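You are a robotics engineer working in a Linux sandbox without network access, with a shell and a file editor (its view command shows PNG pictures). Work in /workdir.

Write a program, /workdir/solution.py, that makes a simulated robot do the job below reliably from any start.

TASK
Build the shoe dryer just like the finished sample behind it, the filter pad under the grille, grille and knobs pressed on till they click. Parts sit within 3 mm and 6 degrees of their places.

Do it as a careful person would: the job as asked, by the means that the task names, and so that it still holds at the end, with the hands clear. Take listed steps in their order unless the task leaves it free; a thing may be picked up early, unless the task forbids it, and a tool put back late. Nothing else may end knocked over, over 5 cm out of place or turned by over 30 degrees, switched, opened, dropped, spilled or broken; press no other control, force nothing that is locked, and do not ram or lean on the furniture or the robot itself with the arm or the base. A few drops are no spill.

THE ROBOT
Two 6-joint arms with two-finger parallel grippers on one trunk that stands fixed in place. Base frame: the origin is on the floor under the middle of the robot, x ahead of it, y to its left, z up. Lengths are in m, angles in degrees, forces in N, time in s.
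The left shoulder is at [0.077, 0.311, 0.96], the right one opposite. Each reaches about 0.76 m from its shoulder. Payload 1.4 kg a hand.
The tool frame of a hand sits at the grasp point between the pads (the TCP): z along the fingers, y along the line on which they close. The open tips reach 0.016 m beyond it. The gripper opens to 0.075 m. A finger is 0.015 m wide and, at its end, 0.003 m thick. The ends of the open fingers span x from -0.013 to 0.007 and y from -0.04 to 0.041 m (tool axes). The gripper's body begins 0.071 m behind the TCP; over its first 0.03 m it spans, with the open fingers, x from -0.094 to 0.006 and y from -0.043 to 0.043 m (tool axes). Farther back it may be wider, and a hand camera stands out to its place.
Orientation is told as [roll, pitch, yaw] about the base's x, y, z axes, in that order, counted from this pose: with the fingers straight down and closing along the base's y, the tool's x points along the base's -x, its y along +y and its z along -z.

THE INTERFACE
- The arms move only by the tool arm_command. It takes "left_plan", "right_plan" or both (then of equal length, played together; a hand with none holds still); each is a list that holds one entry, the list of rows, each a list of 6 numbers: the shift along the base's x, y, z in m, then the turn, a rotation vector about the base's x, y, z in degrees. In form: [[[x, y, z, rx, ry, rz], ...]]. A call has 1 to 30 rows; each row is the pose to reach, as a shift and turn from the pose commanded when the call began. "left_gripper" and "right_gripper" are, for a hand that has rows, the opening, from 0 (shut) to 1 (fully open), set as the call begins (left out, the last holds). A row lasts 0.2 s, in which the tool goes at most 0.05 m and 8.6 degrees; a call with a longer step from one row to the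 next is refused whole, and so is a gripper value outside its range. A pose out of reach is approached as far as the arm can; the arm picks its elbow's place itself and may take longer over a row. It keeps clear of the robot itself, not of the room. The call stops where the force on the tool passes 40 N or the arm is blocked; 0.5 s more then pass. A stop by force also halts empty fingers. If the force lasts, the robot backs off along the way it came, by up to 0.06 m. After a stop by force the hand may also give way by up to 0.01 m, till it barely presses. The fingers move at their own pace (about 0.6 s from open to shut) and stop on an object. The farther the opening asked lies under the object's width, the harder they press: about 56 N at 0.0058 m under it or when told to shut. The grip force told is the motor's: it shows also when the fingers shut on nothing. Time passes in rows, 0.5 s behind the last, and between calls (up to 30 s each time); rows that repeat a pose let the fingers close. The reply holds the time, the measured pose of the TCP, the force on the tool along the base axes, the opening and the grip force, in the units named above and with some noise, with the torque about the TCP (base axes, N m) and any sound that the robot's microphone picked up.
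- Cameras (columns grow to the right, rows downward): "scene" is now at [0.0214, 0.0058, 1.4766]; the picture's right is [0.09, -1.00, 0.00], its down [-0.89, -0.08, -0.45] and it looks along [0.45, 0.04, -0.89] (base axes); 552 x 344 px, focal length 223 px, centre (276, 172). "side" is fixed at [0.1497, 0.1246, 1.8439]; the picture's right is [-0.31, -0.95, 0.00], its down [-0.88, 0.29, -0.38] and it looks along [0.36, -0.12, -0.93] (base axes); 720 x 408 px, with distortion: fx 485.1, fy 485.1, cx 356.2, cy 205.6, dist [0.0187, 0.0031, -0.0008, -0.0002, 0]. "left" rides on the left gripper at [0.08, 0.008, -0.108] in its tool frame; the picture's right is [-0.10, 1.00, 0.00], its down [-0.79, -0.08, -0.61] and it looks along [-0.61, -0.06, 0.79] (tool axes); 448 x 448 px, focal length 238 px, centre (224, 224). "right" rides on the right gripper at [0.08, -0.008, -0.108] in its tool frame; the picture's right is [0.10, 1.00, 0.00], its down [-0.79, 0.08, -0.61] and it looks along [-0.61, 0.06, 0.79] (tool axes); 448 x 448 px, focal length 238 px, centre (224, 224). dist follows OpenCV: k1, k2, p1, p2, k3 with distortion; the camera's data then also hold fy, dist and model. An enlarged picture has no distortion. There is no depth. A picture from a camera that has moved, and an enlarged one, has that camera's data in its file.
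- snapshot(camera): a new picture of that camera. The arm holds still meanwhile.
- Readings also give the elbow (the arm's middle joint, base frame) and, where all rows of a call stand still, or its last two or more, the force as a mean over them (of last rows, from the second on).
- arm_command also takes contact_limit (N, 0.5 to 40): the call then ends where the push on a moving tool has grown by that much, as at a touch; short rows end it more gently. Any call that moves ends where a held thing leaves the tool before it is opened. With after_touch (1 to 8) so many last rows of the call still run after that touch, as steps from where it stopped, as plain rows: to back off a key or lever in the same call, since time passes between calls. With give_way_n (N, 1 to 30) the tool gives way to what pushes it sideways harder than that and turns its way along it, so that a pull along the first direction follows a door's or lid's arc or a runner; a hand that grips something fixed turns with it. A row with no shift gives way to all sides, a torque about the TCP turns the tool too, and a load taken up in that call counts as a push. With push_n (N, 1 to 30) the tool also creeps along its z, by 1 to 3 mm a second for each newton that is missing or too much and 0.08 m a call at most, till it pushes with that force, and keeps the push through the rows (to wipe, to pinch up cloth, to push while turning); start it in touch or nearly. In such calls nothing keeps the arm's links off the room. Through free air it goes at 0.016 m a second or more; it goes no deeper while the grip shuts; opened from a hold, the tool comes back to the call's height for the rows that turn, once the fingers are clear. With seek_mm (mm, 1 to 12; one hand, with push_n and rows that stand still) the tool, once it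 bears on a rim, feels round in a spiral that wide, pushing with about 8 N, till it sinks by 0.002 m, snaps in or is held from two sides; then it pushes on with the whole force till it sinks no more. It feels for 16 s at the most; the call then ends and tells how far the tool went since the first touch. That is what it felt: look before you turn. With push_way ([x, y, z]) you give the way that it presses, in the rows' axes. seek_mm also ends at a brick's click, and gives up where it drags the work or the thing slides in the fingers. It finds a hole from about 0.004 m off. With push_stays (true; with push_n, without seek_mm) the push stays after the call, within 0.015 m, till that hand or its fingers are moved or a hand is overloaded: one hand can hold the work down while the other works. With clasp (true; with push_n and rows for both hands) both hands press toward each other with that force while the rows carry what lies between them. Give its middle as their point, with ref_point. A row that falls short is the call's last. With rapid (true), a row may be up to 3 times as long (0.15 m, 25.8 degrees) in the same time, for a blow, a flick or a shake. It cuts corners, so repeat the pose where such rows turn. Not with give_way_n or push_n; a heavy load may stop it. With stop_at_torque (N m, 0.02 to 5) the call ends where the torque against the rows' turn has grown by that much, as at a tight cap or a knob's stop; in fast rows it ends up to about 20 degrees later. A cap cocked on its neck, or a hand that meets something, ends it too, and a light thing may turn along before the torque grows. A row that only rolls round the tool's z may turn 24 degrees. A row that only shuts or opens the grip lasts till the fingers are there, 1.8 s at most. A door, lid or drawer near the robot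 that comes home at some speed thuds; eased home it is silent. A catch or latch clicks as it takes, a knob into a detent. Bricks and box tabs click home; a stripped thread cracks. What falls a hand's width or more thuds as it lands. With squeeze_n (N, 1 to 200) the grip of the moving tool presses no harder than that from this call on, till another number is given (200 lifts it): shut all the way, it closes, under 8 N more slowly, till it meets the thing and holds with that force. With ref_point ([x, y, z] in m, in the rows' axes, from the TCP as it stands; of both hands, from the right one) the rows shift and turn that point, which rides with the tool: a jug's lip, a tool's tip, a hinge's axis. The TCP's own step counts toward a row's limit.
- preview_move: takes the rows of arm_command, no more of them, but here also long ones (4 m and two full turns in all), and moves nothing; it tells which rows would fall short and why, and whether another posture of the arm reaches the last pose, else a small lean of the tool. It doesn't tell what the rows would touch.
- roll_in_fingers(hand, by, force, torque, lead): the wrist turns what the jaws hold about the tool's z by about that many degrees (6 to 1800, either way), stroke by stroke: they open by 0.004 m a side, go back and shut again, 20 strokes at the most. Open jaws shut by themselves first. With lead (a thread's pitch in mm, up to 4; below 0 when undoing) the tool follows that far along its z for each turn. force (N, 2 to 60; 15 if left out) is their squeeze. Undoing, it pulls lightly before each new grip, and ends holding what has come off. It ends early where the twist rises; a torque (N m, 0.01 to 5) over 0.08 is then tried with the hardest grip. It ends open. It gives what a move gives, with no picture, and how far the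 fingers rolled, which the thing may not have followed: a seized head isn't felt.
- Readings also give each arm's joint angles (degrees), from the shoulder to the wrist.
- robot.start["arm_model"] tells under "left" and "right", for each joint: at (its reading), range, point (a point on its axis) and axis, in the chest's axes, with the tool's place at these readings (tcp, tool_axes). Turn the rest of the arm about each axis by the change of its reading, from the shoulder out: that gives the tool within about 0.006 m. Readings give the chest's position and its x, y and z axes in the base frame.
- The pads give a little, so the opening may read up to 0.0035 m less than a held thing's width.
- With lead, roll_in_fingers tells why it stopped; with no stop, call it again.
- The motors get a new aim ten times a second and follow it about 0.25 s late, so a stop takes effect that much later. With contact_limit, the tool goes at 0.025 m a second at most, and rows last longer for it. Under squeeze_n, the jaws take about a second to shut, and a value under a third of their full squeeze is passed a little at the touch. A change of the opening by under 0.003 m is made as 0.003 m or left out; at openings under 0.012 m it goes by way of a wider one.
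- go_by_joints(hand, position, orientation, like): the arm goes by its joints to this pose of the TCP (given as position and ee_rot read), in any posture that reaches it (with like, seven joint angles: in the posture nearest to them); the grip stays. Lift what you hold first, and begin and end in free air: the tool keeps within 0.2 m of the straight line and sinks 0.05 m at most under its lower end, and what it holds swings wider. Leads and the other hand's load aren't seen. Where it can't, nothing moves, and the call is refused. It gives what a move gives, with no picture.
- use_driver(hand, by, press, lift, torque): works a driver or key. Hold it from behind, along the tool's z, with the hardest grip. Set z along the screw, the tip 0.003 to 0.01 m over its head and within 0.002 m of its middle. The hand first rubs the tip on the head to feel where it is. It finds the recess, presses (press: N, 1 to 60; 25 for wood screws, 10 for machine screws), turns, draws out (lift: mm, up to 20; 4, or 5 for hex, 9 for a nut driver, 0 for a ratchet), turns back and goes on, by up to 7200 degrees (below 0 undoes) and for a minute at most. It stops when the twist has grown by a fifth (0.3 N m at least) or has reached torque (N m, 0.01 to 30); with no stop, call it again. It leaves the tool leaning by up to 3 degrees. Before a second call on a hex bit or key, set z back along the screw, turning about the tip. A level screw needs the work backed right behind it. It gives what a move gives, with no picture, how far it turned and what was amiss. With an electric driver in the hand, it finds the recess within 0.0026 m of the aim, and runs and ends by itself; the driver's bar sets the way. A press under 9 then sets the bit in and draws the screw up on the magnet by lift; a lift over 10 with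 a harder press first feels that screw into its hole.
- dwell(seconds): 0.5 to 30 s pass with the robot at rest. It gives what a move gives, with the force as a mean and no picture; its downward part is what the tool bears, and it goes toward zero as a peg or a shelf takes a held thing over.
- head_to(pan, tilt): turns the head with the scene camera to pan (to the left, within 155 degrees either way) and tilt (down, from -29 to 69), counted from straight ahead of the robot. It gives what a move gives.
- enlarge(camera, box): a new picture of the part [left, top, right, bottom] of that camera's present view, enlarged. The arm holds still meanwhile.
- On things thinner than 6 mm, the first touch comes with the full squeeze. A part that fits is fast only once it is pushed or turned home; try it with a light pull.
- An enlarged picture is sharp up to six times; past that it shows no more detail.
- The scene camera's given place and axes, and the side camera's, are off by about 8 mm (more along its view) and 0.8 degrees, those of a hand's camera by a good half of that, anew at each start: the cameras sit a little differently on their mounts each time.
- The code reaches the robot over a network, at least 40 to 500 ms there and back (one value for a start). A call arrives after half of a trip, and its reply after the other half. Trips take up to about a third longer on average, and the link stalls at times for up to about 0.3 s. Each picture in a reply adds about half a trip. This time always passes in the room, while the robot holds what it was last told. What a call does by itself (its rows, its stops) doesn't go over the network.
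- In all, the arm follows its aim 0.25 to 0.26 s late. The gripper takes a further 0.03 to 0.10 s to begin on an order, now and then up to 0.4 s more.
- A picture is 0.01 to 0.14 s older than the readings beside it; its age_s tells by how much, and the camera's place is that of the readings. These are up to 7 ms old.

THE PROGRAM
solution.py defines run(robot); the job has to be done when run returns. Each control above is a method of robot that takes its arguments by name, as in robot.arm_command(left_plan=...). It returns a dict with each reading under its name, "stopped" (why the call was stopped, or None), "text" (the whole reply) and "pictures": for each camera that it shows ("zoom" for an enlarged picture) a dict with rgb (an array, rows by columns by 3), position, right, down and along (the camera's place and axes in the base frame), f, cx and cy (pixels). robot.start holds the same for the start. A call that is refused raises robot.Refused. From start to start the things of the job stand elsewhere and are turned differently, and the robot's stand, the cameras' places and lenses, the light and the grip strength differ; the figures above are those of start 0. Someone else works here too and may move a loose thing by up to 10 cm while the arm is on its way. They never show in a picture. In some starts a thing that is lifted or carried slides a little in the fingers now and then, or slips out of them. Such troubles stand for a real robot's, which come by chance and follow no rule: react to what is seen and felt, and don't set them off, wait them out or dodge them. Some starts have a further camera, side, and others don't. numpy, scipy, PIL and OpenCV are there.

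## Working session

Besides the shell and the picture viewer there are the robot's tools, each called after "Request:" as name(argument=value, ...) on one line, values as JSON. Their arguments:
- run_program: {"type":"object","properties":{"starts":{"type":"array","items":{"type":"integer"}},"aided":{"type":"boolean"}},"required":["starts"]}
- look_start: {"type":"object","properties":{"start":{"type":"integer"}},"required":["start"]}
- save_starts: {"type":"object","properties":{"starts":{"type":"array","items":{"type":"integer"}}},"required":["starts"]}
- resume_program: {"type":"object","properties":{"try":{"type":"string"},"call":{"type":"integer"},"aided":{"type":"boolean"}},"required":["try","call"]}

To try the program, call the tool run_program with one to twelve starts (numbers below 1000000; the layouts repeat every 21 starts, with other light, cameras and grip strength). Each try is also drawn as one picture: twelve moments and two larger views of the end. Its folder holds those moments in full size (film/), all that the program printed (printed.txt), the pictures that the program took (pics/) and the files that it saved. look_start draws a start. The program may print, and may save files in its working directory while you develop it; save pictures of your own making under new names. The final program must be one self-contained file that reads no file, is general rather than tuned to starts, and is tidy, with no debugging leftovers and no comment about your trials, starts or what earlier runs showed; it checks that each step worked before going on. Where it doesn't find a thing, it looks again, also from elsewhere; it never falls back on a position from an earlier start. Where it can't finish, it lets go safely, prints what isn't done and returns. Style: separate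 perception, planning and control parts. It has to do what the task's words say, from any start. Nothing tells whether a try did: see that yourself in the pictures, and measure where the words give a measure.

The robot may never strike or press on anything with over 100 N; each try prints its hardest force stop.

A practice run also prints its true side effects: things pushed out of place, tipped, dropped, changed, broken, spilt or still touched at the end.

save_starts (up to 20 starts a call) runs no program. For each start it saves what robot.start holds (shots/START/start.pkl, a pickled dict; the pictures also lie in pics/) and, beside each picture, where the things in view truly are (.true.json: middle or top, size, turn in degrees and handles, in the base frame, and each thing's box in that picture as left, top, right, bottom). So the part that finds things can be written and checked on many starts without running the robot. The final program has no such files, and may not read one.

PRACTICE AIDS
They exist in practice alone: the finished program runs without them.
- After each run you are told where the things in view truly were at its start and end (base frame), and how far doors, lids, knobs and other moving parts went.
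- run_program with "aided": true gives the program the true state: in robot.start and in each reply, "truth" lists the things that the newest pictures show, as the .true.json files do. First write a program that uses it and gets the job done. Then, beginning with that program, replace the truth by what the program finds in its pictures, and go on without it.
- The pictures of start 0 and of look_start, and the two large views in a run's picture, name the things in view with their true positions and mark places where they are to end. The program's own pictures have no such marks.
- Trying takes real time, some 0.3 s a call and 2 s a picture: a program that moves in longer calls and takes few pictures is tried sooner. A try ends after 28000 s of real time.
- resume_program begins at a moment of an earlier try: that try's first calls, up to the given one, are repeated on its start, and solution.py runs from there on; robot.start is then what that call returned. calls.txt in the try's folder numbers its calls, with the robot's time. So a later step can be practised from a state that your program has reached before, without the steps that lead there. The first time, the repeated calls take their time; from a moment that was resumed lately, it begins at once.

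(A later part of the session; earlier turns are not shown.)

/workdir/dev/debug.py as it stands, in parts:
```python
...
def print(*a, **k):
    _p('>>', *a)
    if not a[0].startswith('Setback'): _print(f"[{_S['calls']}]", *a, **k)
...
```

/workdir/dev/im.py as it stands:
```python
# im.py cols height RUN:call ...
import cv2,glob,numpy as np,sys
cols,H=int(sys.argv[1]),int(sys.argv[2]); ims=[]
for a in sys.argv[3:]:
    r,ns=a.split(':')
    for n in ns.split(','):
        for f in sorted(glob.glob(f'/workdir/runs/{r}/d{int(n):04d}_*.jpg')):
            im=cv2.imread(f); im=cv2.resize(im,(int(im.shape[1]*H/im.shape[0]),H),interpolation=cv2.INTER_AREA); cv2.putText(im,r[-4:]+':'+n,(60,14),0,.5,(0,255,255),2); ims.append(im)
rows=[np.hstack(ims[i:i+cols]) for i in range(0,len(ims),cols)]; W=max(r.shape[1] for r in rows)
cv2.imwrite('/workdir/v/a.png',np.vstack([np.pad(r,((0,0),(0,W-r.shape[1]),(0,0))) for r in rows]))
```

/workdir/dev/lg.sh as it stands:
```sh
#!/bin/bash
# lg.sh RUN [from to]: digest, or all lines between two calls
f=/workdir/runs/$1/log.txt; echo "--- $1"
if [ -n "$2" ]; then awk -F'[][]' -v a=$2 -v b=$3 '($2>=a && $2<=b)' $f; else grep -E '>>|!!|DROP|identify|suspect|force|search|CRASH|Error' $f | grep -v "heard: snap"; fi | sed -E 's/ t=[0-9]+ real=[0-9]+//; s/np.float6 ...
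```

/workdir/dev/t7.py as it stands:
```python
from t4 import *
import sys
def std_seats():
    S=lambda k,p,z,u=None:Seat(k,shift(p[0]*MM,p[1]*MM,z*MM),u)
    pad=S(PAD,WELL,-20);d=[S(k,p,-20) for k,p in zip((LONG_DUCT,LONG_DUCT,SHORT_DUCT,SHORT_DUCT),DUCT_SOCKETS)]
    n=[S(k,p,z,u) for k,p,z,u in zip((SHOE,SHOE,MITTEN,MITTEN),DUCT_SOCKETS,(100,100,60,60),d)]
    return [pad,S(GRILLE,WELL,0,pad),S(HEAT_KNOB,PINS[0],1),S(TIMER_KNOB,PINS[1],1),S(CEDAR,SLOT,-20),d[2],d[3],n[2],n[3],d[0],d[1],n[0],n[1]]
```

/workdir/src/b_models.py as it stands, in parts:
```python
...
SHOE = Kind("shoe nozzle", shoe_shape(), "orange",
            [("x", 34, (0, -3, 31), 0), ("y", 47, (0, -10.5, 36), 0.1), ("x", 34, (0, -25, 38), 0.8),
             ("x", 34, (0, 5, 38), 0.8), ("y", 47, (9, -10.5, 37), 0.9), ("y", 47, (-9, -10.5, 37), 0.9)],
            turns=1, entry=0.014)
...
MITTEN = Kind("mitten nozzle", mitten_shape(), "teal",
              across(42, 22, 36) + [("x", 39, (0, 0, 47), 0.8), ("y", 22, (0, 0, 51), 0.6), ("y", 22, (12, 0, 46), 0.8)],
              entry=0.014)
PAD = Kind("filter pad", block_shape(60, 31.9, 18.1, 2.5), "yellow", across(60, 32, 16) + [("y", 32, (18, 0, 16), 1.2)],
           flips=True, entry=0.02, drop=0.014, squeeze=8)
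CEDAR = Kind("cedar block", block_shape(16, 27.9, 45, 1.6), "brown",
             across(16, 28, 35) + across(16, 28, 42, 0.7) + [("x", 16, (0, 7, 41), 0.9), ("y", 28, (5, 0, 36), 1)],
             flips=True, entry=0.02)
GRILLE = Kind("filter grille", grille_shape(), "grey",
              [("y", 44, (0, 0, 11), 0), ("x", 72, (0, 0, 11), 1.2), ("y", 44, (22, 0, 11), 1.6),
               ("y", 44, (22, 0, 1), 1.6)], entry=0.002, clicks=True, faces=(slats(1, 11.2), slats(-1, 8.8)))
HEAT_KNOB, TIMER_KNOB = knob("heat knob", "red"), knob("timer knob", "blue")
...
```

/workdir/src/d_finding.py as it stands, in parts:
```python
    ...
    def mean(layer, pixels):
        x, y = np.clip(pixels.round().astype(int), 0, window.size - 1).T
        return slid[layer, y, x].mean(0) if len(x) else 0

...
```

```bash
cd /workdir && grep -E 'DROP|Setback|stopped|identify|CRASH' runs/042_*/log.txt | cut -c10-170 | grep -v start2004 | head -90
```

```text
start1016/log.txt:[102] DROP filter grille [377.5 -145. 830.7]
start1016/log.txt:[104] >> Setback: the filter grille has left the fingers.
start1016/log.txt:[120] identify filter grille 0.91 at [374.7 -145.7 754.3] tilt 0 e[-1.3 1.1 2.1] t0 2s
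start1016/log.txt:[266] DROP cedar block [499.3 -486.4 794.4]
start1016/log.txt:[268] >> Setback: the cedar block has left the fingers.
start1016/log.txt:[290] identify cedar block 0.95 at [498.4 -484.7 770.4] tilt 0 e[-0.1 0.4 2.2] t0 2s
start1016/log.txt:[385] DROP short duct [510.5 -364.9 901.]
start1016/log.txt:[387] >> Setback: the short duct has left the fingers.
start1016/log.txt:[402] identify short duct 0.91 at [574.9 -418.1 759.3] tilt 90 e[-0.2 1.8 1.1] t90 4s
start1016/log.txt:[406] >> Setback: the short duct isn't where it was.
start1016/log.txt:[421] identify short duct 0.93 at [575.8 -419.2 759.2] tilt 90 e[0.7 0.8 1.1] t90 3s
start1016/log.txt:[454] identify short duct 0.74 at [341. -212.2 760.3] tilt 90 e[-2.3 -2.7 2.2] t90 10s
start1016/log.txt:[633] DROP long duct [530.2 -12.6 773.8]
start1016/log.txt:[635] >> Setback: the long duct has left the fingers.
start1016/log.txt:[650] identify long duct 0.91 at [462.1 29.5 759.9] tilt 90 e[-4.8 0.3 1.7] t90 2s
start1018/log.txt:[84] >> Setback: the filter pad doesn't sit right.
start1018/log.txt:[203] DROP timer knob [381.1 -362.4 819.7]
start1018/log.txt:[205] >> Setback: the timer knob has left the fingers.
start1018/log.txt:[217] identify timer knob 0.86 at [413.2 -283. 748.9] tilt 179 e[-0.2 -1.1 -0.1] t180 4s
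start1018/log.txt:[245] identify timer knob 0.87 at [357.3 -88.4 748.7] tilt 179 e[-1.1 -0.2 -0.2] t180 2s
start1018/log.txt:[274] identify timer knob 0.92 at [360.7 109. 754.3] tilt 90 e[0.5 0.2 0.3] t90 2s
start1018/log.txt:[455] DROP mitten nozzle [578.7 -213.9 902.7]
start1018/log.txt:[457] >> Setback: the mitten nozzle has left the fingers.
start1018/log.txt:[469] identify mitten nozzle 0.89 at [576.8 -212.9 768.8] tilt 0 e[-0.3 2.1 -0.1] t0 4s
start1018/log.txt:[604] DROP long duct [607.4 -243.3 991.9]
start1018/log.txt:[606] >> Setback: the long duct has left the fingers.
start1018/log.txt:[619] identify long duct 0.86 at [604.6 -244.3 807.2] tilt 0 e[-1.6 1.5 0.3] t0 2s
start2000/log.txt:[139] DROP heat knob [480.8 231.6 837.]
start2000/log.txt:[141] >> Setback: the heat knob has left the fingers.
start2000/log.txt:[152] identify heat knob 0.95 at [420.2 253.4 752.3] tilt 180 e[-0.3 4.8 4.1] t180 2s
start2000/log.txt:[195] identify heat knob 0.92 at [418.5 101.9 754.8] tilt 90 e[-1.4 4.3 1.5] t90 2s
start2000/log.txt:[260] DROP timer knob [462.9 -369.8 809.7]
start2000/log.txt:[262] >> Setback: the timer knob has left the fingers.
start2000/log.txt:[272] identify timer knob 0.93 at [462. -368.3 747.8] tilt 1 e[-4. -0.8 -0.5] t0 2s
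start2002/log.txt:[190] >> Setback: the filter pad doesn't go home.
start2002/log.txt:[248] >> Setback: the filter pad has shifted too far in the fingers.
start2002/log.txt:[391] DROP heat knob [589.2 -82.3 847.5]
start2002/log.txt:[393] >> Setback: the heat knob has left the fingers.
start2002/log.txt:[404] identify heat knob 0.87 at [577.7 -78.7 825.1] tilt 0 e[-1.2 0.4 0.6] t0 2s
start2002/log.txt:[456] DROP timer knob [487.4 -500.1 851.4]
start2002/log.txt:[458] >> Setback: the timer knob has left the fingers.
start2002/log.txt:[468] identify timer knob 0.89 at [481.2 -483.2 768.7] tilt 90 e[0.2 0.1 1.3] t90 1s
start2005/log.txt:[149] DROP heat knob [447.4 -2.6 845.8]
start2005/log.txt:[151] >> Setback: the heat knob has left the fingers.
start2005/log.txt:[161] identify heat knob 0.93 at [310.5 -13.1 751.4] tilt 180 e[-1.2 0.3 0.2] t180 2s
start2005/log.txt:[190] identify heat knob 0.90 at [350.2 128.7 756.] tilt 90 e[-2.1 -0.7 -0.2] t90 2s
start2005/log.txt:[254] DROP timer knob [447.7 -227. 832.6]
start2005/log.txt:[256] >> Setback: the timer knob has left the fingers.
start2005/log.txt:[266] identify timer knob 0.95 at [407.1 -160.4 751.6] tilt 0 e[0.1 0.5 0.4] t0 2s
start2009/log.txt:[179] DROP heat knob [501.1 218. 944.1]
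start2009/log.txt:[181] >> Setback: the heat knob has left the fingers.
start2009/log.txt:[193] identify heat knob 0.98 at [619.6 198.9 744.6] tilt 179 e[-0.7 -0.3 -0.7] t180 1s
start2009/log.txt:[219] identify heat knob 0.90 at [453.9 86.2 746.] tilt 179 e[0.4 -1. 0.8] t180 4s
start2009/log.txt:[248] identify heat knob 0.92 at [450.5 86.1 751.7] tilt 90 e[-1. 1.9 1.4] t90 2s
start2009/log.txt:[278] identify heat knob 0.93 at [454.6 76.1 750.3] tilt 90 e[1. -1.1 0.] t90 2s
start2009/log.txt:[307] identify heat knob 0.93 at [456.5 89.9 745.3] tilt 0 e[1. -1.3 -0.] t0 1s
start2009/log.txt:[363] DROP timer knob [530.4 -386.2 809.6]
start2009/log.txt:[365] >> Setback: the timer knob has left the fingers.
start2009/log.txt:[377] identify timer knob 0.93 at [527.9 -382.8 745.7] tilt 0 e[-2.1 1.2 0.4] t0 2s
start2011/log.txt:[51] identify mitten nozzle 0.83 at [532.1 -441.3 765.3] tilt 0 e[0.3 0.1 -0.] t0 3s
start2011/log.txt:[55] identify timer knob 0.81 at [397.5 -468.9 745.3] tilt 1 e[-1.2 -0.6 -0.] t0 8s
start2011/log.txt:[154] DROP heat knob [446.3 -73.9 844.5]
start2011/log.txt:[156] >> Setback: the heat knob has left the fingers.
start2011/log.txt:[166] identify heat knob 0.90 at [402. -66.9 745.4] tilt 0 e[-1.3 -1.7 0.] t0 2s
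start2011/log.txt:[221] DROP timer knob [397.3 -467.3 790.1]
start2011/log.txt:[223] >> Setback: the timer knob has left the fingers.
start2011/log.txt:[233] identify timer knob 0.84 at [400.1 -543.4 747.8] tilt 1 e[-0.6 1.9 2.5] t0 4s
```

```bash
cd /workdir && grep -E 'DROP|Setback|stopped|identify|CRASH|==|calib|search' runs/042_start2004/log.txt | cut -c1-190 | head -120
```

```text
[14] search: missing 13 found 13 still []
[29] calib left 7 res [0.7 0.4 0.4 0.2 0.1 0.2] [0.6 -0.2 0.8 -0.9 0.1 1.5 0.5 0.2 0.2 -17.8 7.6 3.6 0.3 -0.2 0.3 1.4 3.9 -6.6 0.2 -0.3 -0.3] [98.4 99.7 102.]
[45] calib right 7 res [0.7 0.7 0.4 0.1 0.1 0.2] [0.4 0.7 -0.4 5.9 0.6 3.2 -0. -0.2 -0. 11.2 4.6 -2.9 -0.2 -0.1 0.2 0.4 1.5 -5.1 0.3 -0.2 -0.1] [101.2 98.3 100.5]
[46] == filter pad left seat cost 1.4 w 32 tilt 0>0 from [363.3 -52.9 740.2] to [471.9 166.8 770.3] t=118 real=103
[86] == filter grille left seat cost 1.6 w 44 tilt 0>0 from [328.4 156.3 740.3] to [471.9 166.8 790.3] t=182 real=168
[124] == heat knob left seat cost 1.4 w 28 tilt 0>0 from [356.6 472.8 740.2] to [474. 48.8 791.3] t=248 real=245
[134] DROP heat knob [360.2 473.1 811.3]
[136] >> Setback: the heat knob has left the fingers.
[143] search: missing 1 found [('heat knob', [368.0, 482.0, 740.0], np.float64(1.0))] still []
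[146] identify heat knob 0.94 at [368.8 480.9 751.5] tilt 1 e[1. -1. 2.2] t0 2s
[147] == heat knob left seat cost 1.3 w 28 tilt -6>-5 from [368.8 481. 742.5] to [474. 48.8 791.3] t=299 real=288
[186] == timer knob right seat cost 1.4 w 28 tilt -5>-5 from [306.4 -270.8 740.2] to [474.9 -1.2 791.3] t=368 real=369
[196] DROP timer knob [300.6 -273.6 775.7]
[198] >> Setback: the timer knob has left the fingers.
[205] search: missing 1 found [('timer knob', [297.0, -265.0, 740.0], np.float64(1.0))] still []
[208] identify timer knob 0.89 at [292. -266.5 748.5] tilt 1 e[-3.4 -0.9 -0.7] t0 5s
[209] == timer knob right seat cost 1.6 w 28 tilt 15>15 from [292. -266.6 739.5] to [474.9 -1.2 791.3] t=422 real=424
[258] == cedar block right seat cost 1.3 w 16 tilt 35>35 from [492.7 -154.1 740.3] to [473.1 96.8 770.3] t=507 real=527
[302] == short duct left seat cost 1.1 w 32 tilt 25>25 from [483.1 362.7 740.2] to [535.6 66.9 770.3] t=587 real=608
[352] == short duct right seat cost 1.2 w 32 tilt 35>35 from [325.8 -177.4 740.3] to [536.7 4.9 770.3] t=674 real=704
[404] == mitten nozzle left seat cost 1.3 w 42 tilt 40>40 from [365.2 -239.8 740.3] to [535.6 66.9 850.3] t=761 real=802
[447] == mitten nozzle left table cost 3.6 w 22 tilt 45>45 from [614.5 93.9 740.2] to [357.9 474.7 740.3] t=840 real=884
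[469] == mitten nozzle left seat cost 1.5 w 42 tilt 40>40 from [358.9 473.4 740.3] to [536.7 4.9 850.3] t=891 real=928
[503] == long duct left seat cost 1.0 w 32 tilt 20>20 from [494.5 523. 740.2] to [533.3 190.9 770.3] t=951 real=994
[540] == long duct left seat cost 3.2 w 24 tilt 50>50 from [620. 29.5 740.3] to [534.5 128.9 770.3] t=1013 real=1062
[585] == shoe nozzle left seat cost 1.1 w 34 tilt 25>25 from [348.1 258.9 740.3] to [533.3 190.9 890.3] t=1092 real=1148
[588] >> Setback: the shoe nozzle isn't where it was.
[599] identify shoe nozzle 0.91 at [339.2 268.7 765.1] tilt 1 e[-3.5 0.4 1.9] t0 4s
[601] == shoe nozzle left seat cost 1.4 w 34 tilt 44>45 from [344. 259.8 742.1] to [533.3 190.9 890.3] t=1141 real=1183
[611] !! [] stopped in row 6 (left hand): the held thing left the tool; the commanded pose is now the measured one
[611] >> Setback: the left arm was stopped (stopped in row 6 (left hand): the held thing left the tool; the commanded pose is now the measured one).
[618] search: missing 1 found [('shoe nozzle', [355.0, 374.0, 786.0], np.float64(-1.0))] still []
[621] identify shoe nozzle 0.83 at [358.8 364. 765.2] tilt 179 e[-0.2 -0.8 1.9] t180 4s
[622] == shoe nozzle left table cost 5.1 w 34 tilt 19>-35 from [354.6 373.2 788.2] to [365.5 464.4 790.6] t=1204 real=1248
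[643] search: missing 1 found [('shoe nozzle', [337.0, 503.0, 786.0], np.float64(-1.0))] still []
[646] identify shoe nozzle 0.87 at [342.6 494.3 766.3] tilt 179 e[1. 0.8 3.] t180 3s
[647] == shoe nozzle left table cost 5.1 w 34 tilt 19>-35 from [336.8 502.5 789.4] to [365.5 464.4 790.6] t=1267 real=1307
[667] search: missing 1 found [('shoe nozzle', [337.0, 502.0, 786.0], np.float64(-1.0))] still []
[670] identify shoe nozzle 0.85 at [343.1 492.5 766.4] tilt 179 e[0.5 0.1 3.1] t180 4s
[671] == shoe nozzle left table cost 5.1 w 34 tilt 19>-35 from [337.2 500.6 789.5] to [365.5 464.4 790.6] t=1340 real=1385
[691] search: missing 1 found [('shoe nozzle', [337.0, 500.0, 786.0], np.float64(-1.0))] still []
[694] identify shoe nozzle 0.87 at [343.1 490.8 766.3] tilt 179 e[0.5 0.3 3.] t180 4s
[695] == shoe nozzle left table cost 5.1 w 34 tilt 19>-35 from [337.1 498.7 789.4] to [365.5 464.4 790.6] t=1416 real=1465
[716] search: missing 1 found [('shoe nozzle', [339.0, 496.0, 786.0], np.float64(-1.0))] still []
[719] identify shoe nozzle 0.85 at [345.7 487.2 766.3] tilt 179 e[1. 0.7 3.1] t180 4s
[720] == shoe nozzle left table cost 5.1 w 34 tilt 19>-35 from [339.8 495.3 789.4] to [365.5 464.4 790.6] t=1492 real=1547
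[740] search: missing 1 found [('shoe nozzle', [341.0, 501.0, 786.0], np.float64(-1.0))] still []
[743] identify shoe nozzle 0.86 at [347.2 491.9 766.6] tilt 179 e[0.6 0.4 3.3] t180 4s
[744] == shoe nozzle left table cost 5.1 w 34 tilt 19>-35 from [341.2 499.8 789.6] to [365.5 464.4 790.6] t=1568 real=1630
[764] search: missing 1 found [('shoe nozzle', [340.0, 496.0, 786.0], np.float64(-1.0))] still []
[767] identify shoe nozzle 0.86 at [345.8 486.7 766.3] tilt 179 e[0.1 0.2 3.] t180 2s
[768] == shoe nozzle left table cost 5.1 w 34 tilt 19>-35 from [339.8 494.7 789.3] to [365.5 464.4 790.6] t=1637 real=1699
[788] search: missing 1 found [('shoe nozzle', [341.0, 495.0, 786.0], np.float64(-1.0))] still []
[791] identify shoe nozzle 0.86 at [347.4 486.6 766.4] tilt 179 e[0.7 0. 3.1] t180 2s
[792] == shoe nozzle left table cost 5.1 w 34 tilt 19>-35 from [341.5 494.6 789.5] to [365.5 464.4 790.6] t=1704 real=1769
[812] search: missing 1 found [('shoe nozzle', [340.0, 497.0, 786.0], np.float64(-1.0))] still []
[815] identify shoe nozzle 0.86 at [345.7 487.7 766.3] tilt 179 e[0. 0.2 3.] t180 3s
[816] == shoe nozzle left table cost 5.1 w 34 tilt 19>-35 from [339.8 495.7 789.4] to [365.5 464.4 790.6] t=1771 real=1837
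[836] search: missing 1 found [('shoe nozzle', [343.0, 494.0, 786.0], np.float64(-1.0))] still []
[839] identify shoe nozzle 0.84 at [349.1 485.2 766.4] tilt 179 e[0.4 0.6 3.2] t180 2s
[840] == shoe nozzle left table cost 5.1 w 34 tilt 19>-35 from [343.2 493.2 789.5] to [365.5 464.4 790.6] t=1838 real=1905
[860] search: missing 1 found [('shoe nozzle', [340.0, 495.0, 786.0], np.float64(-1.0))] still []
[863] identify shoe nozzle 0.86 at [346.6 486.3 766.3] tilt 179 e[0.9 0.8 3.1] t180 2s
[864] == shoe nozzle left table cost 5.1 w 34 tilt 19>-35 from [340.6 494.3 789.4] to [365.5 464.4 790.6] t=1906 real=1973
[884] search: missing 1 found [('shoe nozzle', [339.0, 500.0, 786.0], np.float64(-1.0))] still []
[887] identify shoe nozzle 0.86 at [345. 491. 766.4] tilt 179 e[0.4 0.5 3.2] t180 2s
[888] == shoe nozzle left table cost 5.1 w 34 tilt 19>-35 from [339.1 499.1 789.5] to [365.5 464.4 790.6] t=1974 real=2043
[908] search: missing 1 found [('shoe nozzle', [342.0, 496.0, 786.0], np.float64(-1.0))] still []
[911] identify shoe nozzle 0.85 at [348. 486.9 766.5] tilt 179 e[0.3 0.3 3.2] t180 2s
[912] == shoe nozzle left table cost 5.1 w 34 tilt 19>-35 from [342.2 494.9 789.6] to [365.5 464.4 790.6] t=2042 real=2112
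[932] search: missing 1 found [('shoe nozzle', [340.0, 500.0, 786.0], np.float64(-1.0))] still []
[935] identify shoe nozzle 0.86 at [346. 491.3 766.3] tilt 179 e[0.4 0.7 3.1] t180 3s
[936] == shoe nozzle left table cost 5.1 w 34 tilt 19>-35 from [340.1 499.3 789.4] to [365.5 464.4 790.6] t=2113 real=2185
[956] search: missing 1 found [('shoe nozzle', [333.0, 509.0, 786.0], np.float64(-1.0))] still []
[959] identify shoe nozzle 0.87 at [339.1 499.5 766.6] tilt 179 e[0.7 0.1 3.3] t180 3s
[960] == shoe nozzle left table cost 5.1 w 34 tilt 19>-35 from [333.2 507.5 789.6] to [365.5 464.4 790.6] t=2184 real=2257
[980] search: missing 1 found [('shoe nozzle', [339.0, 499.0, 786.0], np.float64(-1.0))] still []
[983] identify shoe nozzle 0.87 at [344.9 489.8 766.5] tilt 179 e[0.3 0.3 3.3] t180 3s
[984] == shoe nozzle left table cost 5.1 w 34 tilt 19>-35 from [339. 497.8 789.6] to [365.5 464.4 790.6] t=2255 real=2330
[1004] search: missing 1 found [('shoe nozzle', [345.0, 498.0, 786.0], np.float64(-1.0))] still []
[1007] identify shoe nozzle 0.86 at [350.5 489.1 766.6] tilt 179 e[0.9 0.5 3.4] t180 3s
[1008] == shoe nozzle left table cost 5.1 w 34 tilt 19>-35 from [344.6 497.1 789.7] to [365.5 464.4 790.6] t=2326 real=2403
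[1028] search: missing 1 found [('shoe nozzle', [343.0, 498.0, 786.0], np.float64(-1.0))] still []
[1031] identify shoe nozzle 0.86 at [348.8 489. 766.5] tilt 179 e[0.2 0.4 3.2] t180 3s
[1032] == shoe nozzle left table cost 5.1 w 34 tilt 19>-35 from [342.9 497. 789.6] to [365.5 464.4 790.6] t=2394 real=2470
[1056] search: missing 1 found [('shoe nozzle', [341.0, 500.0, 786.0], np.float64(-1.0))] still []
[1059] identify shoe nozzle 0.86 at [347.1 490.9 766.3] tilt 179 e[0.5 0.3 3.] t180 3s
[1060] == shoe nozzle left table cost 5.1 w 34 tilt 19>-35 from [341.2 498.9 789.4] to [365.5 464.4 790.6] t=2472 real=2551
[1080] search: missing 1 found [('shoe nozzle', [342.0, 497.0, 786.0], np.float64(-1.0))] still []
[1083] identify shoe nozzle 0.85 at [348.5 487.3 766.5] tilt 179 e[0.8 0.8 3.2] t180 3s
[1084] == shoe nozzle left table cost 5.1 w 34 tilt 19>-35 from [342.7 495.4 789.6] to [365.5 464.4 790.6] t=2543 real=2625
[1104] search: missing 1 found [('shoe nozzle', [342.0, 496.0, 786.0], np.float64(-1.0))] still []
[1107] identify shoe nozzle 0.85 at [348.2 487. 766.4] tilt 179 e[0.5 0.4 3.2] t180 3s
[1108] == shoe nozzle left table cost 5.1 w 34 tilt 19>-35 from [342.3 495. 789.5] to [365.5 464.4 790.6] t=2612 real=2697
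[1128] search: missing 1 found [('shoe nozzle', [339.0, 501.0, 786.0], np.float64(-1.0))] still []
[1131] identify shoe nozzle 0.86 at [345.6 491.9 766.7] tilt 179 e[0. 0.4 3.4] t180 3s
[1132] == shoe nozzle left table cost 5.1 w 34 tilt 19>-35 from [339.7 499.9 789.8] to [365.5 464.4 790.6] t=2682 real=2765
[1154] search: missing 1 found [('shoe nozzle', [340.0, 497.0, 786.0], np.float64(-1.0))] still []
[1157] identify shoe nozzle 0.85 at [346.3 487.9 766.3] tilt 179 e[0.7 0.4 3.] t180 3s
[1158] == shoe nozzle left table cost 5.1 w 34 tilt 19>-35 from [340.4 495.9 789.4] to [365.5 464.4 790.6] t=2762 real=2849
[1180] search: missing 1 found [('shoe nozzle', [337.0, 502.0, 786.0], np.float64(-1.0))] still []
[1183] identify shoe nozzle 0.86 at [343.4 492.4 766.5] tilt 179 e[0.8 -0. 3.2] t180 4s
[1184] == shoe nozzle left table cost 5.1 w 34 tilt 19>-35 from [337.5 500.5 789.6] to [365.5 464.4 790.6] t=2838 real=2927
[1204] search: missing 1 found [('shoe nozzle', [337.0, 501.0, 786.0], np.float64(-1.0))] still []
[1207] identify shoe nozzle 0.86 at [343.1 492. 766.3] tilt 179 e[0.5 0.6 3.] t180 3s
[1208] == shoe nozzle left table cost 5.1 w 34 tilt 19>-35 from [337.2 500.1 789.4] to [365.5 464.4 790.6] t=2910 real=3002
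[1229] search: missing 1 found [('shoe nozzle', [338.0, 503.0, 786.0], np.float64(-1.0))] still []
[1232] identify shoe nozzle 0.86 at [343.8 493.4 766.4] tilt 179 e[0.2 -0.1 3.1] t180 3s
[1233] == shoe nozzle left table cost 5.1 w 34 tilt 19>-35 from [337.9 501.5 789.5] to [365.5 464.4 790.6] t=2983 real=3075
[1254] search: missing 1 found [('shoe nozzle', [337.0, 503.0, 786.0], np.float64(-1.0))] still []
[1257] identify shoe nozzle 0.86 at [342.6 494.1 766.2] tilt 179 e[1. 0.6 3.] t180 3s
[1258] == shoe nozzle left table cost 5.1 w 34 tilt 19>-35 from [336.7 502.1 789.3] to [365.5 464.4 790.6] t=3058 real=3154
[1278] search: missing 1 found [('shoe nozzle', [338.0, 502.0, 786.0], np.float64(-1.0))] still []
[1281] identify shoe nozzle 0.86 at [344.2 492.9 766.5] tilt 179 e[0.7 0.4 3.2] t180 3s
[1282] == shoe nozzle left table cost 5.1 w 34 tilt 19>-35 from [338.3 500.9 789.6] to [365.5 464.4 790.6] t=3131 real=3228
[1304] search: missing 1 found [('shoe nozzle', [340.0, 502.0, 786.0], np.float64(-1.0))] still []
[1307] identify shoe nozzle 0.87 at [346.3 492.4 766.3] tilt 179 e[0.7 -0.1 3.] t180 3s
[1308] == shoe nozzle left table cost 5.1 w 34 tilt 19>-35 from [340.4 500.5 789.4] to [365.5 464.4 790.6] t=3203 real=3299
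[1328] search: missing 1 found [('shoe nozzle', [341.0, 497.0, 786.0], np.float64(-1.0))] still []
[1331] identify shoe nozzle 0.86 at [347. 487.8 766.7] tilt 179 e[0.4 0.3 3.4] t180 3s
```

```bash
cd /workdir && W=170 dev/lg.sh 042_start2004 600 670 | cut -c1-170; cd dev; python3 - <<'EOF'
from t16 import *
np.set_printoptions(precision=2,suppress=True,linewidth=200)
for K in (SHOE,MITTEN,LONG_DUCT,SHORT_DUCT,PAD,CEDAR,GRILLE,HEAT_KNOB):
    print(K.name,[ (r[2,:3], round(np.degrees(np.arccos(r[2,2].clip(-1,1))))) for r in K.rests], np.mean([s.mean(0) for s in K.shape.solids],axis=0)*1e3)
EOF
ls ../runs/042_start2004 | grep -E '^d06[0-6]'
```

```text
--- 042_start2004
[601] == shoe nozzle left seat cost 1.4 w 34 tilt 44>45 from [344. 259.8 742.1] to [533.3 190.9 890.3]
[604] look 0.79 moved [3.4 -1.1 -0.6 -0.1 -0.2 -0.5] e[-0.1 -0.8 1.2] t0 tool err 
[607] look 0.83 moved [0.1 0.1 0.3 0.1 -0. 0.4] e[-0.1 -0.7 1.6] t0 tool err [1.2 -0.3 0.3 0.3 0. 0.5]
[610] hold 0.81 [-0.1 -0.1 0.7 -0.8 0.2 -0.2] w 0.0333
[611] !! [] stopped in row 6 (left hand): the held thing left the tool; the commanded pose is now the measured one
[611] >> Setback: the left arm was stopped (stopped in row 6 (left hand): the held thing left the tool; the commanded pose is now the measured one).
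[618] search: missing 1 found [('shoe nozzle', [355.0, 374.0, 786.0], (-1.0))] still []
[621] identify shoe nozzle 0.83 at [358.8 364. 765.2] tilt 179 e[-0.2 -0.8 1.9] t180 4s
[622] == shoe nozzle left table cost 5.1 w 34 tilt 19>-35 from [354.6 373.2 788.2] to [365.5 464.4 790.6]
[625] look 0.66 moved [0.7 -1.3 -1.6 1. 0.7 -0.3] e[0.2 -1.7 0.1] t180 tool err 
[629] look 0.80 moved [0.4 0.2 -0.1 0.3 0.2 -0.2] e[0.5 -1.5 -0.] t180 tool err [-0.5 -0.2 -1.3 0.1 0.1 -0.1]
[632] hold 0.82 [0.6 -0.2 -3.1 -0.2 -1.6 -0.5] w 0.0333
[634] hold 0.87 [0.1 0.2 -0.2 -0.3 -0.3 -0.3] w 0.0333
[643] search: missing 1 found [('shoe nozzle', [337.0, 503.0, 786.0], (-1.0))] still []
[646] identify shoe nozzle 0.87 at [342.6 494.3 766.3] tilt 179 e[1. 0.8 3.] t180 3s
[647] == shoe nozzle left table cost 5.1 w 34 tilt 19>-35 from [336.8 502.5 789.4] to [365.5 464.4 790.6]
[650] look 0.69 moved [2.3 -2.8 -3.5 1.4 1.1 0.1] e[2.8 -1.4 -0.7] t180 tool err 
[653] look 0.78 moved [-0.7 1.2 2.1 -0.7 0.4 -0.9] e[1.9 -0.6 1.4] t180 tool err [-0.7 0.8 2.2 -0.9 0.2 -0.6]
[656] hold 0.80 [0.4 -0.2 -3. -0. -1.4 -0.3] w 0.033
[658] hold 0.88 [-0. 0.1 -0. -0.1 -0.2 -0.3] w 0.033
[667] search: missing 1 found [('shoe nozzle', [337.0, 502.0, 786.0], (-1.0))] still []
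[670] identify shoe nozzle 0.85 at [343.1 492.5 766.4] tilt 179 e[0.5 0.1 3.1] t180 4s
shoe nozzle [(array([0., 0., 1.]), 0), (array([-1.,  0.,  0.]), 90), (array([1., 0., 0.]), 90), (array([0.  , 0.82, 0.57]), 56), (array([ 0.  , -1.  , -0.01]), 91), (array([ 0.,  0., -1.]), 180), (array([ 0.  ,  0.82, -0.57]), 125)] [ 0.   -5.16 20.01]
mitten nozzle [(array([0., 0., 1.]), 0), (array([ 0.  ,  1.  , -0.05]), 93), (array([-0.99,  0.  ,  0.11]), 84), (array([ 0.,  0., -1.]), 180)] [ 0.   -0.   22.74]
long duct [(array([0., 0., 1.]), 0), (array([0., 1., 0.]), 90), (array([1., 0., 0.]), 90), (array([ 0.,  0., -1.]), 180)] [ 0.    0.   83.97]
short duct [(array([0., 0., 1.]), 0), (array([0., 1., 0.]), 90), (array([1., 0., 0.]), 90), (array([ 0.,  0., -1.]), 180)] [ 0.   0.  57.3]
filter pad [(array([0., 0., 1.]), 0), (array([0., 1., 0.]), 90), (array([-1.,  0.,  0.]), 90)] [0.   0.   9.05]
cedar block [(array([0., 0., 1.]), 0), (array([-1.,  0.,  0.]), 90), (array([0., 1., 0.]), 90)] [ 0.  -0.  22.5]
filter grille [(array([0., 0., 1.]), 0), (array([ 0.,  0., -1.]), 180), (array([ 0., -1.,  0.]), 90), (array([-1.,  0.,  0.]), 90)] [0.  0.  5.9]
heat knob [(array([0., 0., 1.]), 0), (array([ 0.,  0., -1.]), 180), (array([ 0.1, -1. ,  0. ]), 90)] [-0.  0.  9.]
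d0604_look.jpg
d0607_look.jpg
d0610_hold.jpg
d0618_search.jpg
d0621_ident.jpg
d0625_look.jpg
d0629_look.jpg
d0632_hold.jpg
d0634_hold.jpg
d0643_search.jpg
d0646_ident.jpg
d0650_look.jpg
d0653_look.jpg
d0656_hold.jpg
d0658_hold.jpg
d0667_search.jpg
```

```bash
cd /workdir && cat src/e_eyes.py
```

```text
# ======================================================================================================
# Perception: the cameras and what they tell about the scene
# ======================================================================================================


class Link:
    """The robot and its latest readings."""

    def __init__(self, robot):
        self.robot, self.reply = robot, robot.start

    def call(self, control, **arguments):
        self.reply = {**self.reply, **getattr(self.robot, control)(**arguments)}
        return self.reply

    def tool(self, hand):
        turn = Rotation.from_euler("xyz", self.reply[hand + "_ee_rot"], degrees=True).as_matrix()
        return pose(turn, self.reply[hand + "_position"]) @ TOOL_DOWN

    def joints(self, hand):
        return solve(SIDES[hand], self.tool(hand))

    def opening(self, hand):
        return self.reply[hand + "_grip_width"]


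class Camera:
    """Gives views that are balanced on the white base. `correct` turns a told camera pose into the believed one."""

    def __init__(self, link, name, told, correct, colours=COLOURS):
        picture = link.robot.start["pictures"][name]
        self.link, self.name, self.told, self.correct, self.colours = link, name, told, correct, colours
        self.f, self.centre = picture["f"], np.array([picture["cx"], picture["cy"]])
        self.size, self.gains = np.array(picture["rgb"].shape[1::-1]), np.ones(3, np.float32)

    def view(self, picture):
        rgb = np.clip(picture["rgb"] * self.gains, 0, 255).astype(np.uint8)
        centre = (picture["cx"] - 0.5, picture["cy"] - 0.5)
        return View(rgb, picture["f"], centre, self.correct(camera_pose(picture)), self.colours)

    def whole(self):
        return self.view(self.link.call("snapshot", camera=self.name)["pictures"][self.name])

    def part(self, corner, span):
        corner = np.clip(corner, 0, self.size - span)
        box = [float(v) for v in np.r_[corner, np.minimum(corner + span, self.size)]]
        return self.view(self.link.call("enlarge", camera=self.name, box=box)["pictures"]["zoom"])

    def bounds(self, points):
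        pixels = project(self.correct(self.told()), self.f, self.centre, points).clip(0, self.size)
        return (pixels.min(0) + pixels.max(0)) / 2, np.ptp(pixels, axis=0)

    def close(self, shape, T, margin):
        return self.around(apply(T, shape.skin), margin)

    def around(self, points, margin):
        """An enlarged view of the points and a margin round them."""
        middle, extent = self.bounds((points[:, None] + margin * np.vstack([np.eye(3), -np.eye(3)])).reshape(-1, 3))
        span = max((extent / self.size).max(), 1 / 6) * self.size
        return self.whole() if span[0] > 0.9 * self.size[0] else self.part(middle - span / 2, span)

    def mosaic(self, points, zoom=3):
        """Enlarged views that cover the points, joined into one."""
        middle, extent = self.bounds(points)
        span = self.size / zoom
        counts = np.clip(np.ceil(extent / span - 0.05), 1, zoom).astype(int)
        first = np.round(np.clip(middle - counts * span / 2, 0, self.size - counts * span) * zoom) / zoom
        rows = [[self.part(first + span * [i, j], span) for i in range(counts[0])] for j in range(counts[1])]
        rgb = np.vstack([np.hstack([tile.rgb for tile in row]) for row in rows])
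        return View(rgb, rows[0][0].f, rows[0][0].centre, rows[0][0].T)

    def balance(self, view, base, others):
        top = view.image[(level_mask(view, base, 240, 114, 0) & ~grown(silhouette(view, others), 3)) > 0]
        top = top[(top.max(1) < 247) & (top.min(1) > 110)]
        if len(top) > 500:
            white = np.median(top, axis=0) / self.gains
            self.gains = (white.mean() / white).astype(np.float32)


class Eyes:
    """Keeps the scene up to date. The head camera's first view of the base fixes the world's frame."""

    def __init__(self, link):
        self.link, self.scene, self.first_view = link, None, None
        self.head_pose, self.head_error = camera_pose(link.robot.start["pictures"]["scene"]), np.eye(4)
        self.head = Camera(link, "scene", lambda: self.head_pose, lambda told: told @ self.head_error)
        self.models, self.cameras = {}, {}
        for hand in SIDES:
            self.add_arm(hand)

    def add_arm(self, hand):
        link = self.link
        lens = inv(link.tool(hand)) @ camera_pose(link.robot.start["pictures"][hand])
        model = self.models[hand] = ArmModel(SIDES[hand], lens, link.reply["head pan, tilt"][0] * DEG)
        self.cameras[hand] = Camera(link, hand, lambda: link.tool(hand) @ lens,
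                                    lambda told: model.camera(solve(model.side, told @ inv(lens))), HAND_COLOURS)

    def arm_things(self, hand):
        model, q = self.models[hand], self.link.joints(hand)
        return model.things(q, self.link.opening(hand)) + [(CAMERA_ARM, model.tool(q))]

    def robot_things(self):
        return [(TRUNK, np.eye(4))] + [thing for hand in SIDES for thing in self.arm_things(hand)]

    def own_fingers(self, hand, view):
        return hand_things(view.T @ inv(self.models[hand].mount), self.link.opening(hand))

    def aim_head(self, pan, tilt):
        self.link.call("head_to", pan=float(pan), tilt=float(np.clip(tilt, -29, 69)))
        self.head_pose = self.head.whole().T @ inv(self.head_error)

    def discover(self):
        """Finds the base and reads the sample. Tells whether both were seen."""
        view = self.head.whole()
        view = View(cv2.resize(view.rgb, None, fx=2, fy=2, interpolation=cv2.INTER_CUBIC), 2 * view.f, 2 * view.centre + 0.5, view.T)
        rough = find_base(view, self.robot_things())
        if rough.score < LIKELY:
            return False
        x, y, z = (rough.T @ shift(y=0.04))[:3, 3] - view.T[:3, 3]
        self.aim_head(np.arctan2(y, x) / DEG, np.arctan2(-z, np.hypot(x, y)) / DEG)
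        others = self.robot_things()
        view = self.head.close(BASE, rough.T, 0.03)
        base = locate(DRYER_BASE, [rough.T], view, 0.03, spread(20, [1, 1, 3]), others)
        if base.score < LIKELY:
            return False
        self.head.balance(view, base.T, others)
        level = moved(base.T, np.r_[0, 0, 0, turn_between(base.T[:3, 2], UP)])
        self.head_error = inv(self.head_pose) @ level @ inv(base.T) @ view.T
        sample = find_sample(self.head.mosaic(apply(level, cuboid(0.5, 0.25, 0, 0.1, y=0.3))), level, others)
        if sample.score < 0.5:
            return False
        seats = read_sample(self.head.close(FINISHED, sample.T, 0.005), sample.T, others)
        things = [(PLINTH, sample.T), (BASE, sample.T)] + [(seat.kind.shape, sample.T @ seat.place) for seat in seats]
        self.scene = Scene(level, things, seats)
        for model in self.models.values():
            model.face(np.arctan2(level[1, 1], level[0, 1]))
        return True

    def survey(self):
        """Checks the base and all known parts with the head camera, and looks for the parts that are missing."""
        scene, robot = self.scene, self.robot_things()
        view = self.head.mosaic(apply(scene.base, np.vstack([WORK_AREA, cuboid(0.8, 0.36, -0.05, 0.09)])))
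        self.follow_base(view, robot)
        for part in list(scene.parts):
            others = robot + scene.things([part])
            if visible_share(part.kind.shape, part.T, view, others) < 0.4:
                continue
            if part in scene.loose:
                finding = locate(part.kind, [part.T], view, 0.005, ON_A_TOP, others, best=1)
                if finding.score < 0.45:
                    scene.remove(part)
                elif norm(difference(part.T, finding.T)[:3]) > 0.002:
                    part.T, part.doubtful = finding.T, part.doubtful or finding.score < LIKELY
            elif colour_agreement(part.kind, part.T, view, others) < 0.1:
                scene.remove(part)
        self.find_seated(view, robot)
        changed = changes(self.first_view or view, view)
        self.search(view, robot, changed)
        self.search_changes(view, robot, changed)
        self.first_view = self.first_view or view

    def find_seated(self, view, robot):
        """Takes note of parts that turn out to be in their seats after a failed move."""
        scene = self.scene
        for seat in (seat for seat in scene.seats if scene.failed(seat.kind) and not seat.kind.clicks):
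            kind, goal = seat.kind, scene.base @ seat.place
            near = [part for part in scene.loose if part.kind is kind and norm(part.T[:3, 3] - goal[:3, 3]) < 0.012]
            others = robot + scene.things(near)
            if seat.ready and (near or kind in scene.missing()) and colour_agreement(kind, goal, view, others) > 0.4:
                finding = find_standing(kind, goal, [self.head.close(kind.shape, goal, 0.02)], others)
                if finding and finding.score > 0.65 and is_seated(kind, finding.T, goal):
                    seat.part = Part(kind, goal)
                    scene.parts = [part for part in scene.parts if part not in near] + [seat.part]

    def follow_base(self, view, robot):
        scene = self.scene
        others = robot + scene.things()[1:]
        base = locate(DRYER_BASE, [scene.base], view, 0.01, spread([5, 5, 0.1], [0.05, 0.05, 3]), others, best=1)
        if base.fit is None or base.fit.quality < 0.5:
            turned = scene.base @ rot(2, np.arange(-30, 31, 5) * DEG)
            wide = locate(DRYER_BASE, turned, view, 0.12, spread([9, 9, 0.1], [0.05, 0.05, 5]), robot)
            base = wide if wide.score > max(base.score + 0.1, LIKELY) else Finding(DRYER_BASE, scene.base)
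        if norm(apply(base.T, BASE.points) - apply(scene.base, BASE.points)).max() > 0.002:
            for seat in scene.seats:
                if seat.part:
                    seat.part.T = base.T @ inv(scene.base) @ seat.part.T
            scene.base = base.T

    def unexplained(self, view, robot, changed):
        """Mask of where the view shows the work area and nothing that is known to stand there."""
        scene = self.scene
        covered = silhouette(view, robot + scene.things()[1:] + scene.phantoms)
        covered |= silhouette(view, [(BASE, scene.base)]) & ~changed
        area = level_mask(view, scene.base, *np.ptp(WORK_AREA, axis=0)[:2] / MM + [60, 100], -BASE_HEIGHT, y=45)
        return area & ~grown(covered, 2)

    def search(self, view, robot, changed):
        scene, disturbed = self.scene, self.first_view is not None
        free = self.unexplained(view, robot, changed)
        for found in find_parts(view, scene.missing(), free, scene.base, robot + scene.things(), disturbed):
            scene.parts.append(Part(found.kind, found.T, doubtful=disturbed or found.score < 0.7))

    def search_changes(self, view, robot, changed):
        """Suspects a missing part where its colour has turned up since the first survey."""
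        scene = self.scene
        for kind in scene.missing():
            pixel = largest_patch(view, kind.colour, self.unexplained(view, robot, changed) & changed)
            if pixel is not None:
                x, y, _ = view.on_level([pixel], scene.level + 0.02)[0]
                scene.parts.append(Part(kind, shift(x, y, scene.level) @ kind.rests[0], doubtful=True))

    def surroundings(self, camera, point, kind):
        """An enlarged view of all that may belong to a part near a point."""
        return camera.around(point[None], 1.5 * kind.shape.radius + 0.02)

    def examine(self, hand, part, above):
        """Settles how a doubtful part lies, from the head's view `above` and the hand's present one."""
        scene, point = self.scene, middle_of(part.kind.shape, part.T)
        near = self.surroundings(self.cameras[hand], point, part.kind)
        goals = [scene.base @ seat.place for seat in scene.seats if seat.kind is part.kind and seat.ready]
        stuck = [T for goal in goals if is_near(goal, part.T, 0.03, np.inf) for T in stuck_poses(part.kind, goal)]
        finding = identify(part.kind, [part.T, *stuck], above, near, scene.base, scene.things([part]))
        if finding.score > 0.68:
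            part.T, part.doubtful = finding.T, False
        else:
            scene.dismiss(part)

    def search_by_hand(self, hand):
        view = self.cameras[hand].whole()
        self.search(view, self.own_fingers(hand, view), np.zeros_like(view.shown))

    def calibrate(self, hand):
        """Learns about an arm's errors from one view of the base, if the base is seen well. Returns the view."""
        model, scene, camera = self.models[hand], self.scene, self.cameras[hand]
        view = camera.whole()
        others = self.own_fingers(hand, view) + scene.things()[1:]
        unsure = np.sqrt(np.diag(model.doubt(model.joints_at(view.T), scene.base)))
        guesses = scene.base @ rot(2, np.array([0, -0.7, 0.7, -1.5, 1.5, -2.5, 2.5]) * unsure[5])
        base = locate(DRYER_BASE, guesses, view, min(3 * norm(unsure[:3]), 0.08), 2 * unsure.reshape(2, 3).max(1).repeat(3), others, level=False)
        if base.fit and base.fit.quality > 0.7 and base.fit.count > 60:
            model.learn(model.joints_at(view.T), scene.base, inv(view.T) @ base.T, base.fit.information)
            camera.balance(view, base.T, others)
        return view

    def find_fingertips(self, hand, views):
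        """Learns where the fingers are from views in which they stand before different backgrounds."""
        model, tips = self.models[hand], fingertips(self.link.opening(hand))
        views = [View(view.rgb, view.f, view.centre, model.mount) for view in views]
        fit = fit_shape(tips, np.eye(4), spread(4, 0.3), views, reaches=(9, 6, 4, 3, 2, 1.5))
        if fit.quality > 0.4:
            model.learn_tcp((inv(model.mount) @ fit.T)[:3, 3])

    def part_on_table(self, hand, part, reach):
        """Where a part stands, as that arm has to take it; None if it isn't seen there."""
        kind = part.kind
        view = self.cameras[hand].close(kind.shape, part.T, reach + 0.008)
        others = self.own_fingers(hand, view) + self.scene.things([part])
        turns = (0, -12, 12) if reach > 0.01 else (0,)
        guesses = [moved(part.T, np.r_[0, 0, 0, 0, 0, turn * DEG]) for turn in turns]
        sigma = spread([2.5, 2.5, 1.2], [0.6, 0.6, 4]) if kind.is_upright(part.T) else spread([2.5, 2.5, 1.5], [2, 2, 4])
        finding = locate(kind, guesses[:1] if kind.is_round else guesses, view, reach, sigma, others, best=1)
        return finding.T if finding.score > LIKELY else None

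    def hold_of(self, hand, kind, hold, turns=(0,)):
        """A held part's pose in the tool's frame, given what it's believed to be; None if it isn't seen."""
        model = self.models[hand]
        tool = model.tool(self.link.joints(hand))
        view = self.cameras[hand].close(kind.shape, tool @ hold, 0.018)
        tool = view.T @ inv(model.mount)
        finding = find_held(kind, tool, hold, [view], self.own_fingers(hand, view), turns)
        return inv(tool) @ finding.T if finding else None

    def at_seat(self, hand, seat, hold=None, part=None, learn=False):
        """Measures a part near its seat with the hand's and the head's camera.

        It is either held (`hold`) or stands free (`part`). Returns its pose, the pose that it is to have and its
        hold, or None if it isn't seen.
        """
        model, scene, camera = self.models[hand], self.scene, self.cameras[hand]
        kind, goal, held = seat.kind, scene.base @ seat.place, part is None
        whole = camera.whole()
        q = model.joints_at(whole.T)
        T = model.tool(q) @ hold if held else part.T
        near, above = camera.close(kind.shape, T, 0.016), self.head.close(kind.shape, T, 0.04)
        things = scene.things([part])[1:]

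        others = self.own_fingers(hand, whole) + things + [(kind.shape, T)]
        base = fit_shape(BASE, scene.base, 2 * model.doubt(q, scene.base), [whole, near], others, reaches=(7, 5, 4, 3, 2, 1.5))
        if base.quality > 0.5:
            if learn:
                model.learn(q, scene.base, inv(whole.T) @ base.T, base.information)
            near.T = scene.base @ inv(base.T) @ near.T
        tool = near.T @ inv(model.mount)
        T = tool @ hold if held else T
        arm = self.own_fingers(hand, near) + self.arm_things(hand)[3:-1]
        base = fit_shape(BASE, scene.base, spread(0.5, 0.05), [above], arm + things + [(kind.shape, T)], reaches=(3, 2, 1.5))
        if base.quality > 0.5:
            above.T = scene.base @ inv(base.T) @ above.T

        views, others = [near, above], arm + things + [(BASE, scene.base)]
        if seat.under and seat.under.kind in DUCTS:
            duct = seat.under.part
            rest = [thing for thing in others if thing[1] is not duct.T] + [(kind.shape, T)]
            fit = fit_shape(duct.kind.shape, scene.base @ seat.under.place, spread([0.5, 0.5, 0.3], 0.7), views, rest,
                            duct.kind.colour, reaches=reaches_for(near, T, 0.002))
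            goal = fit.T @ inv(seat.under.place) @ seat.place if fit.quality > 0.4 else goal
        finding = find_held(kind, tool, hold, views, others) if held else find_standing(kind, T, views, others)
        return (finding.T, most_like(finding.T, goal @ kind.twins), inv(tool) @ finding.T) if finding else None
```

```bash
cd /workdir && python3 dev/im.py 4 330 042_start2004:621,629,634,646
```

```text
(no output)
```

View /workdir/v/a.png

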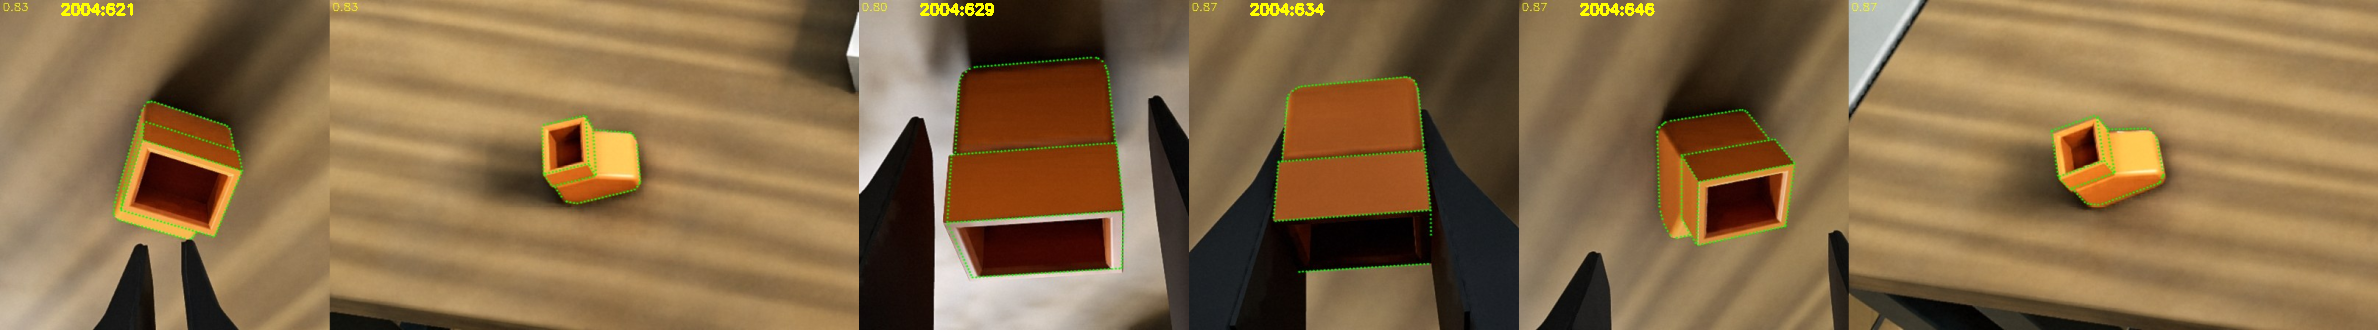

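```bash
cd /workdir && for k in mitten shoe; do echo $k; for f in runs/*/log.txt; do grep -h "identify $k" $f | grep -o -E ' t[0-9]+ ' | uniq; done | sort | uniq -c; done; echo; grep -l "left the" runs/03[6-9]_*/log.txt runs/04*_*/log.txt | while read f; do n=$(grep -c "left the tool\|left the fingers" $f); d=$(grep -c DROP $f); echo $f $n $d; done | head -50
```

```text
mitten
     13  t0 
      1  t178 
      1  t180 
      1  t2 
      2  t93 
shoe
     13  t0 
      4  t180 
      2  t56 
      3  t90 

runs/041_start1009/log.txt 4 4
runs/041_start1011/log.txt 2 2
runs/041_start1012/log.txt 5 5
runs/041_start1015/log.txt 2 2
runs/041_start1016/log.txt 5 5
runs/041_start1017/log.txt 4 5
runs/041_start1018/log.txt 5 5
runs/042_start1016/log.txt 4 4
runs/042_start1018/log.txt 3 3
runs/042_start2000/log.txt 2 2
runs/042_start2002/log.txt 2 2
runs/042_start2004/log.txt 4 2
runs/042_start2005/log.txt 2 2
runs/042_start2009/log.txt 2 2
runs/042_start2011/log.txt 2 2
```

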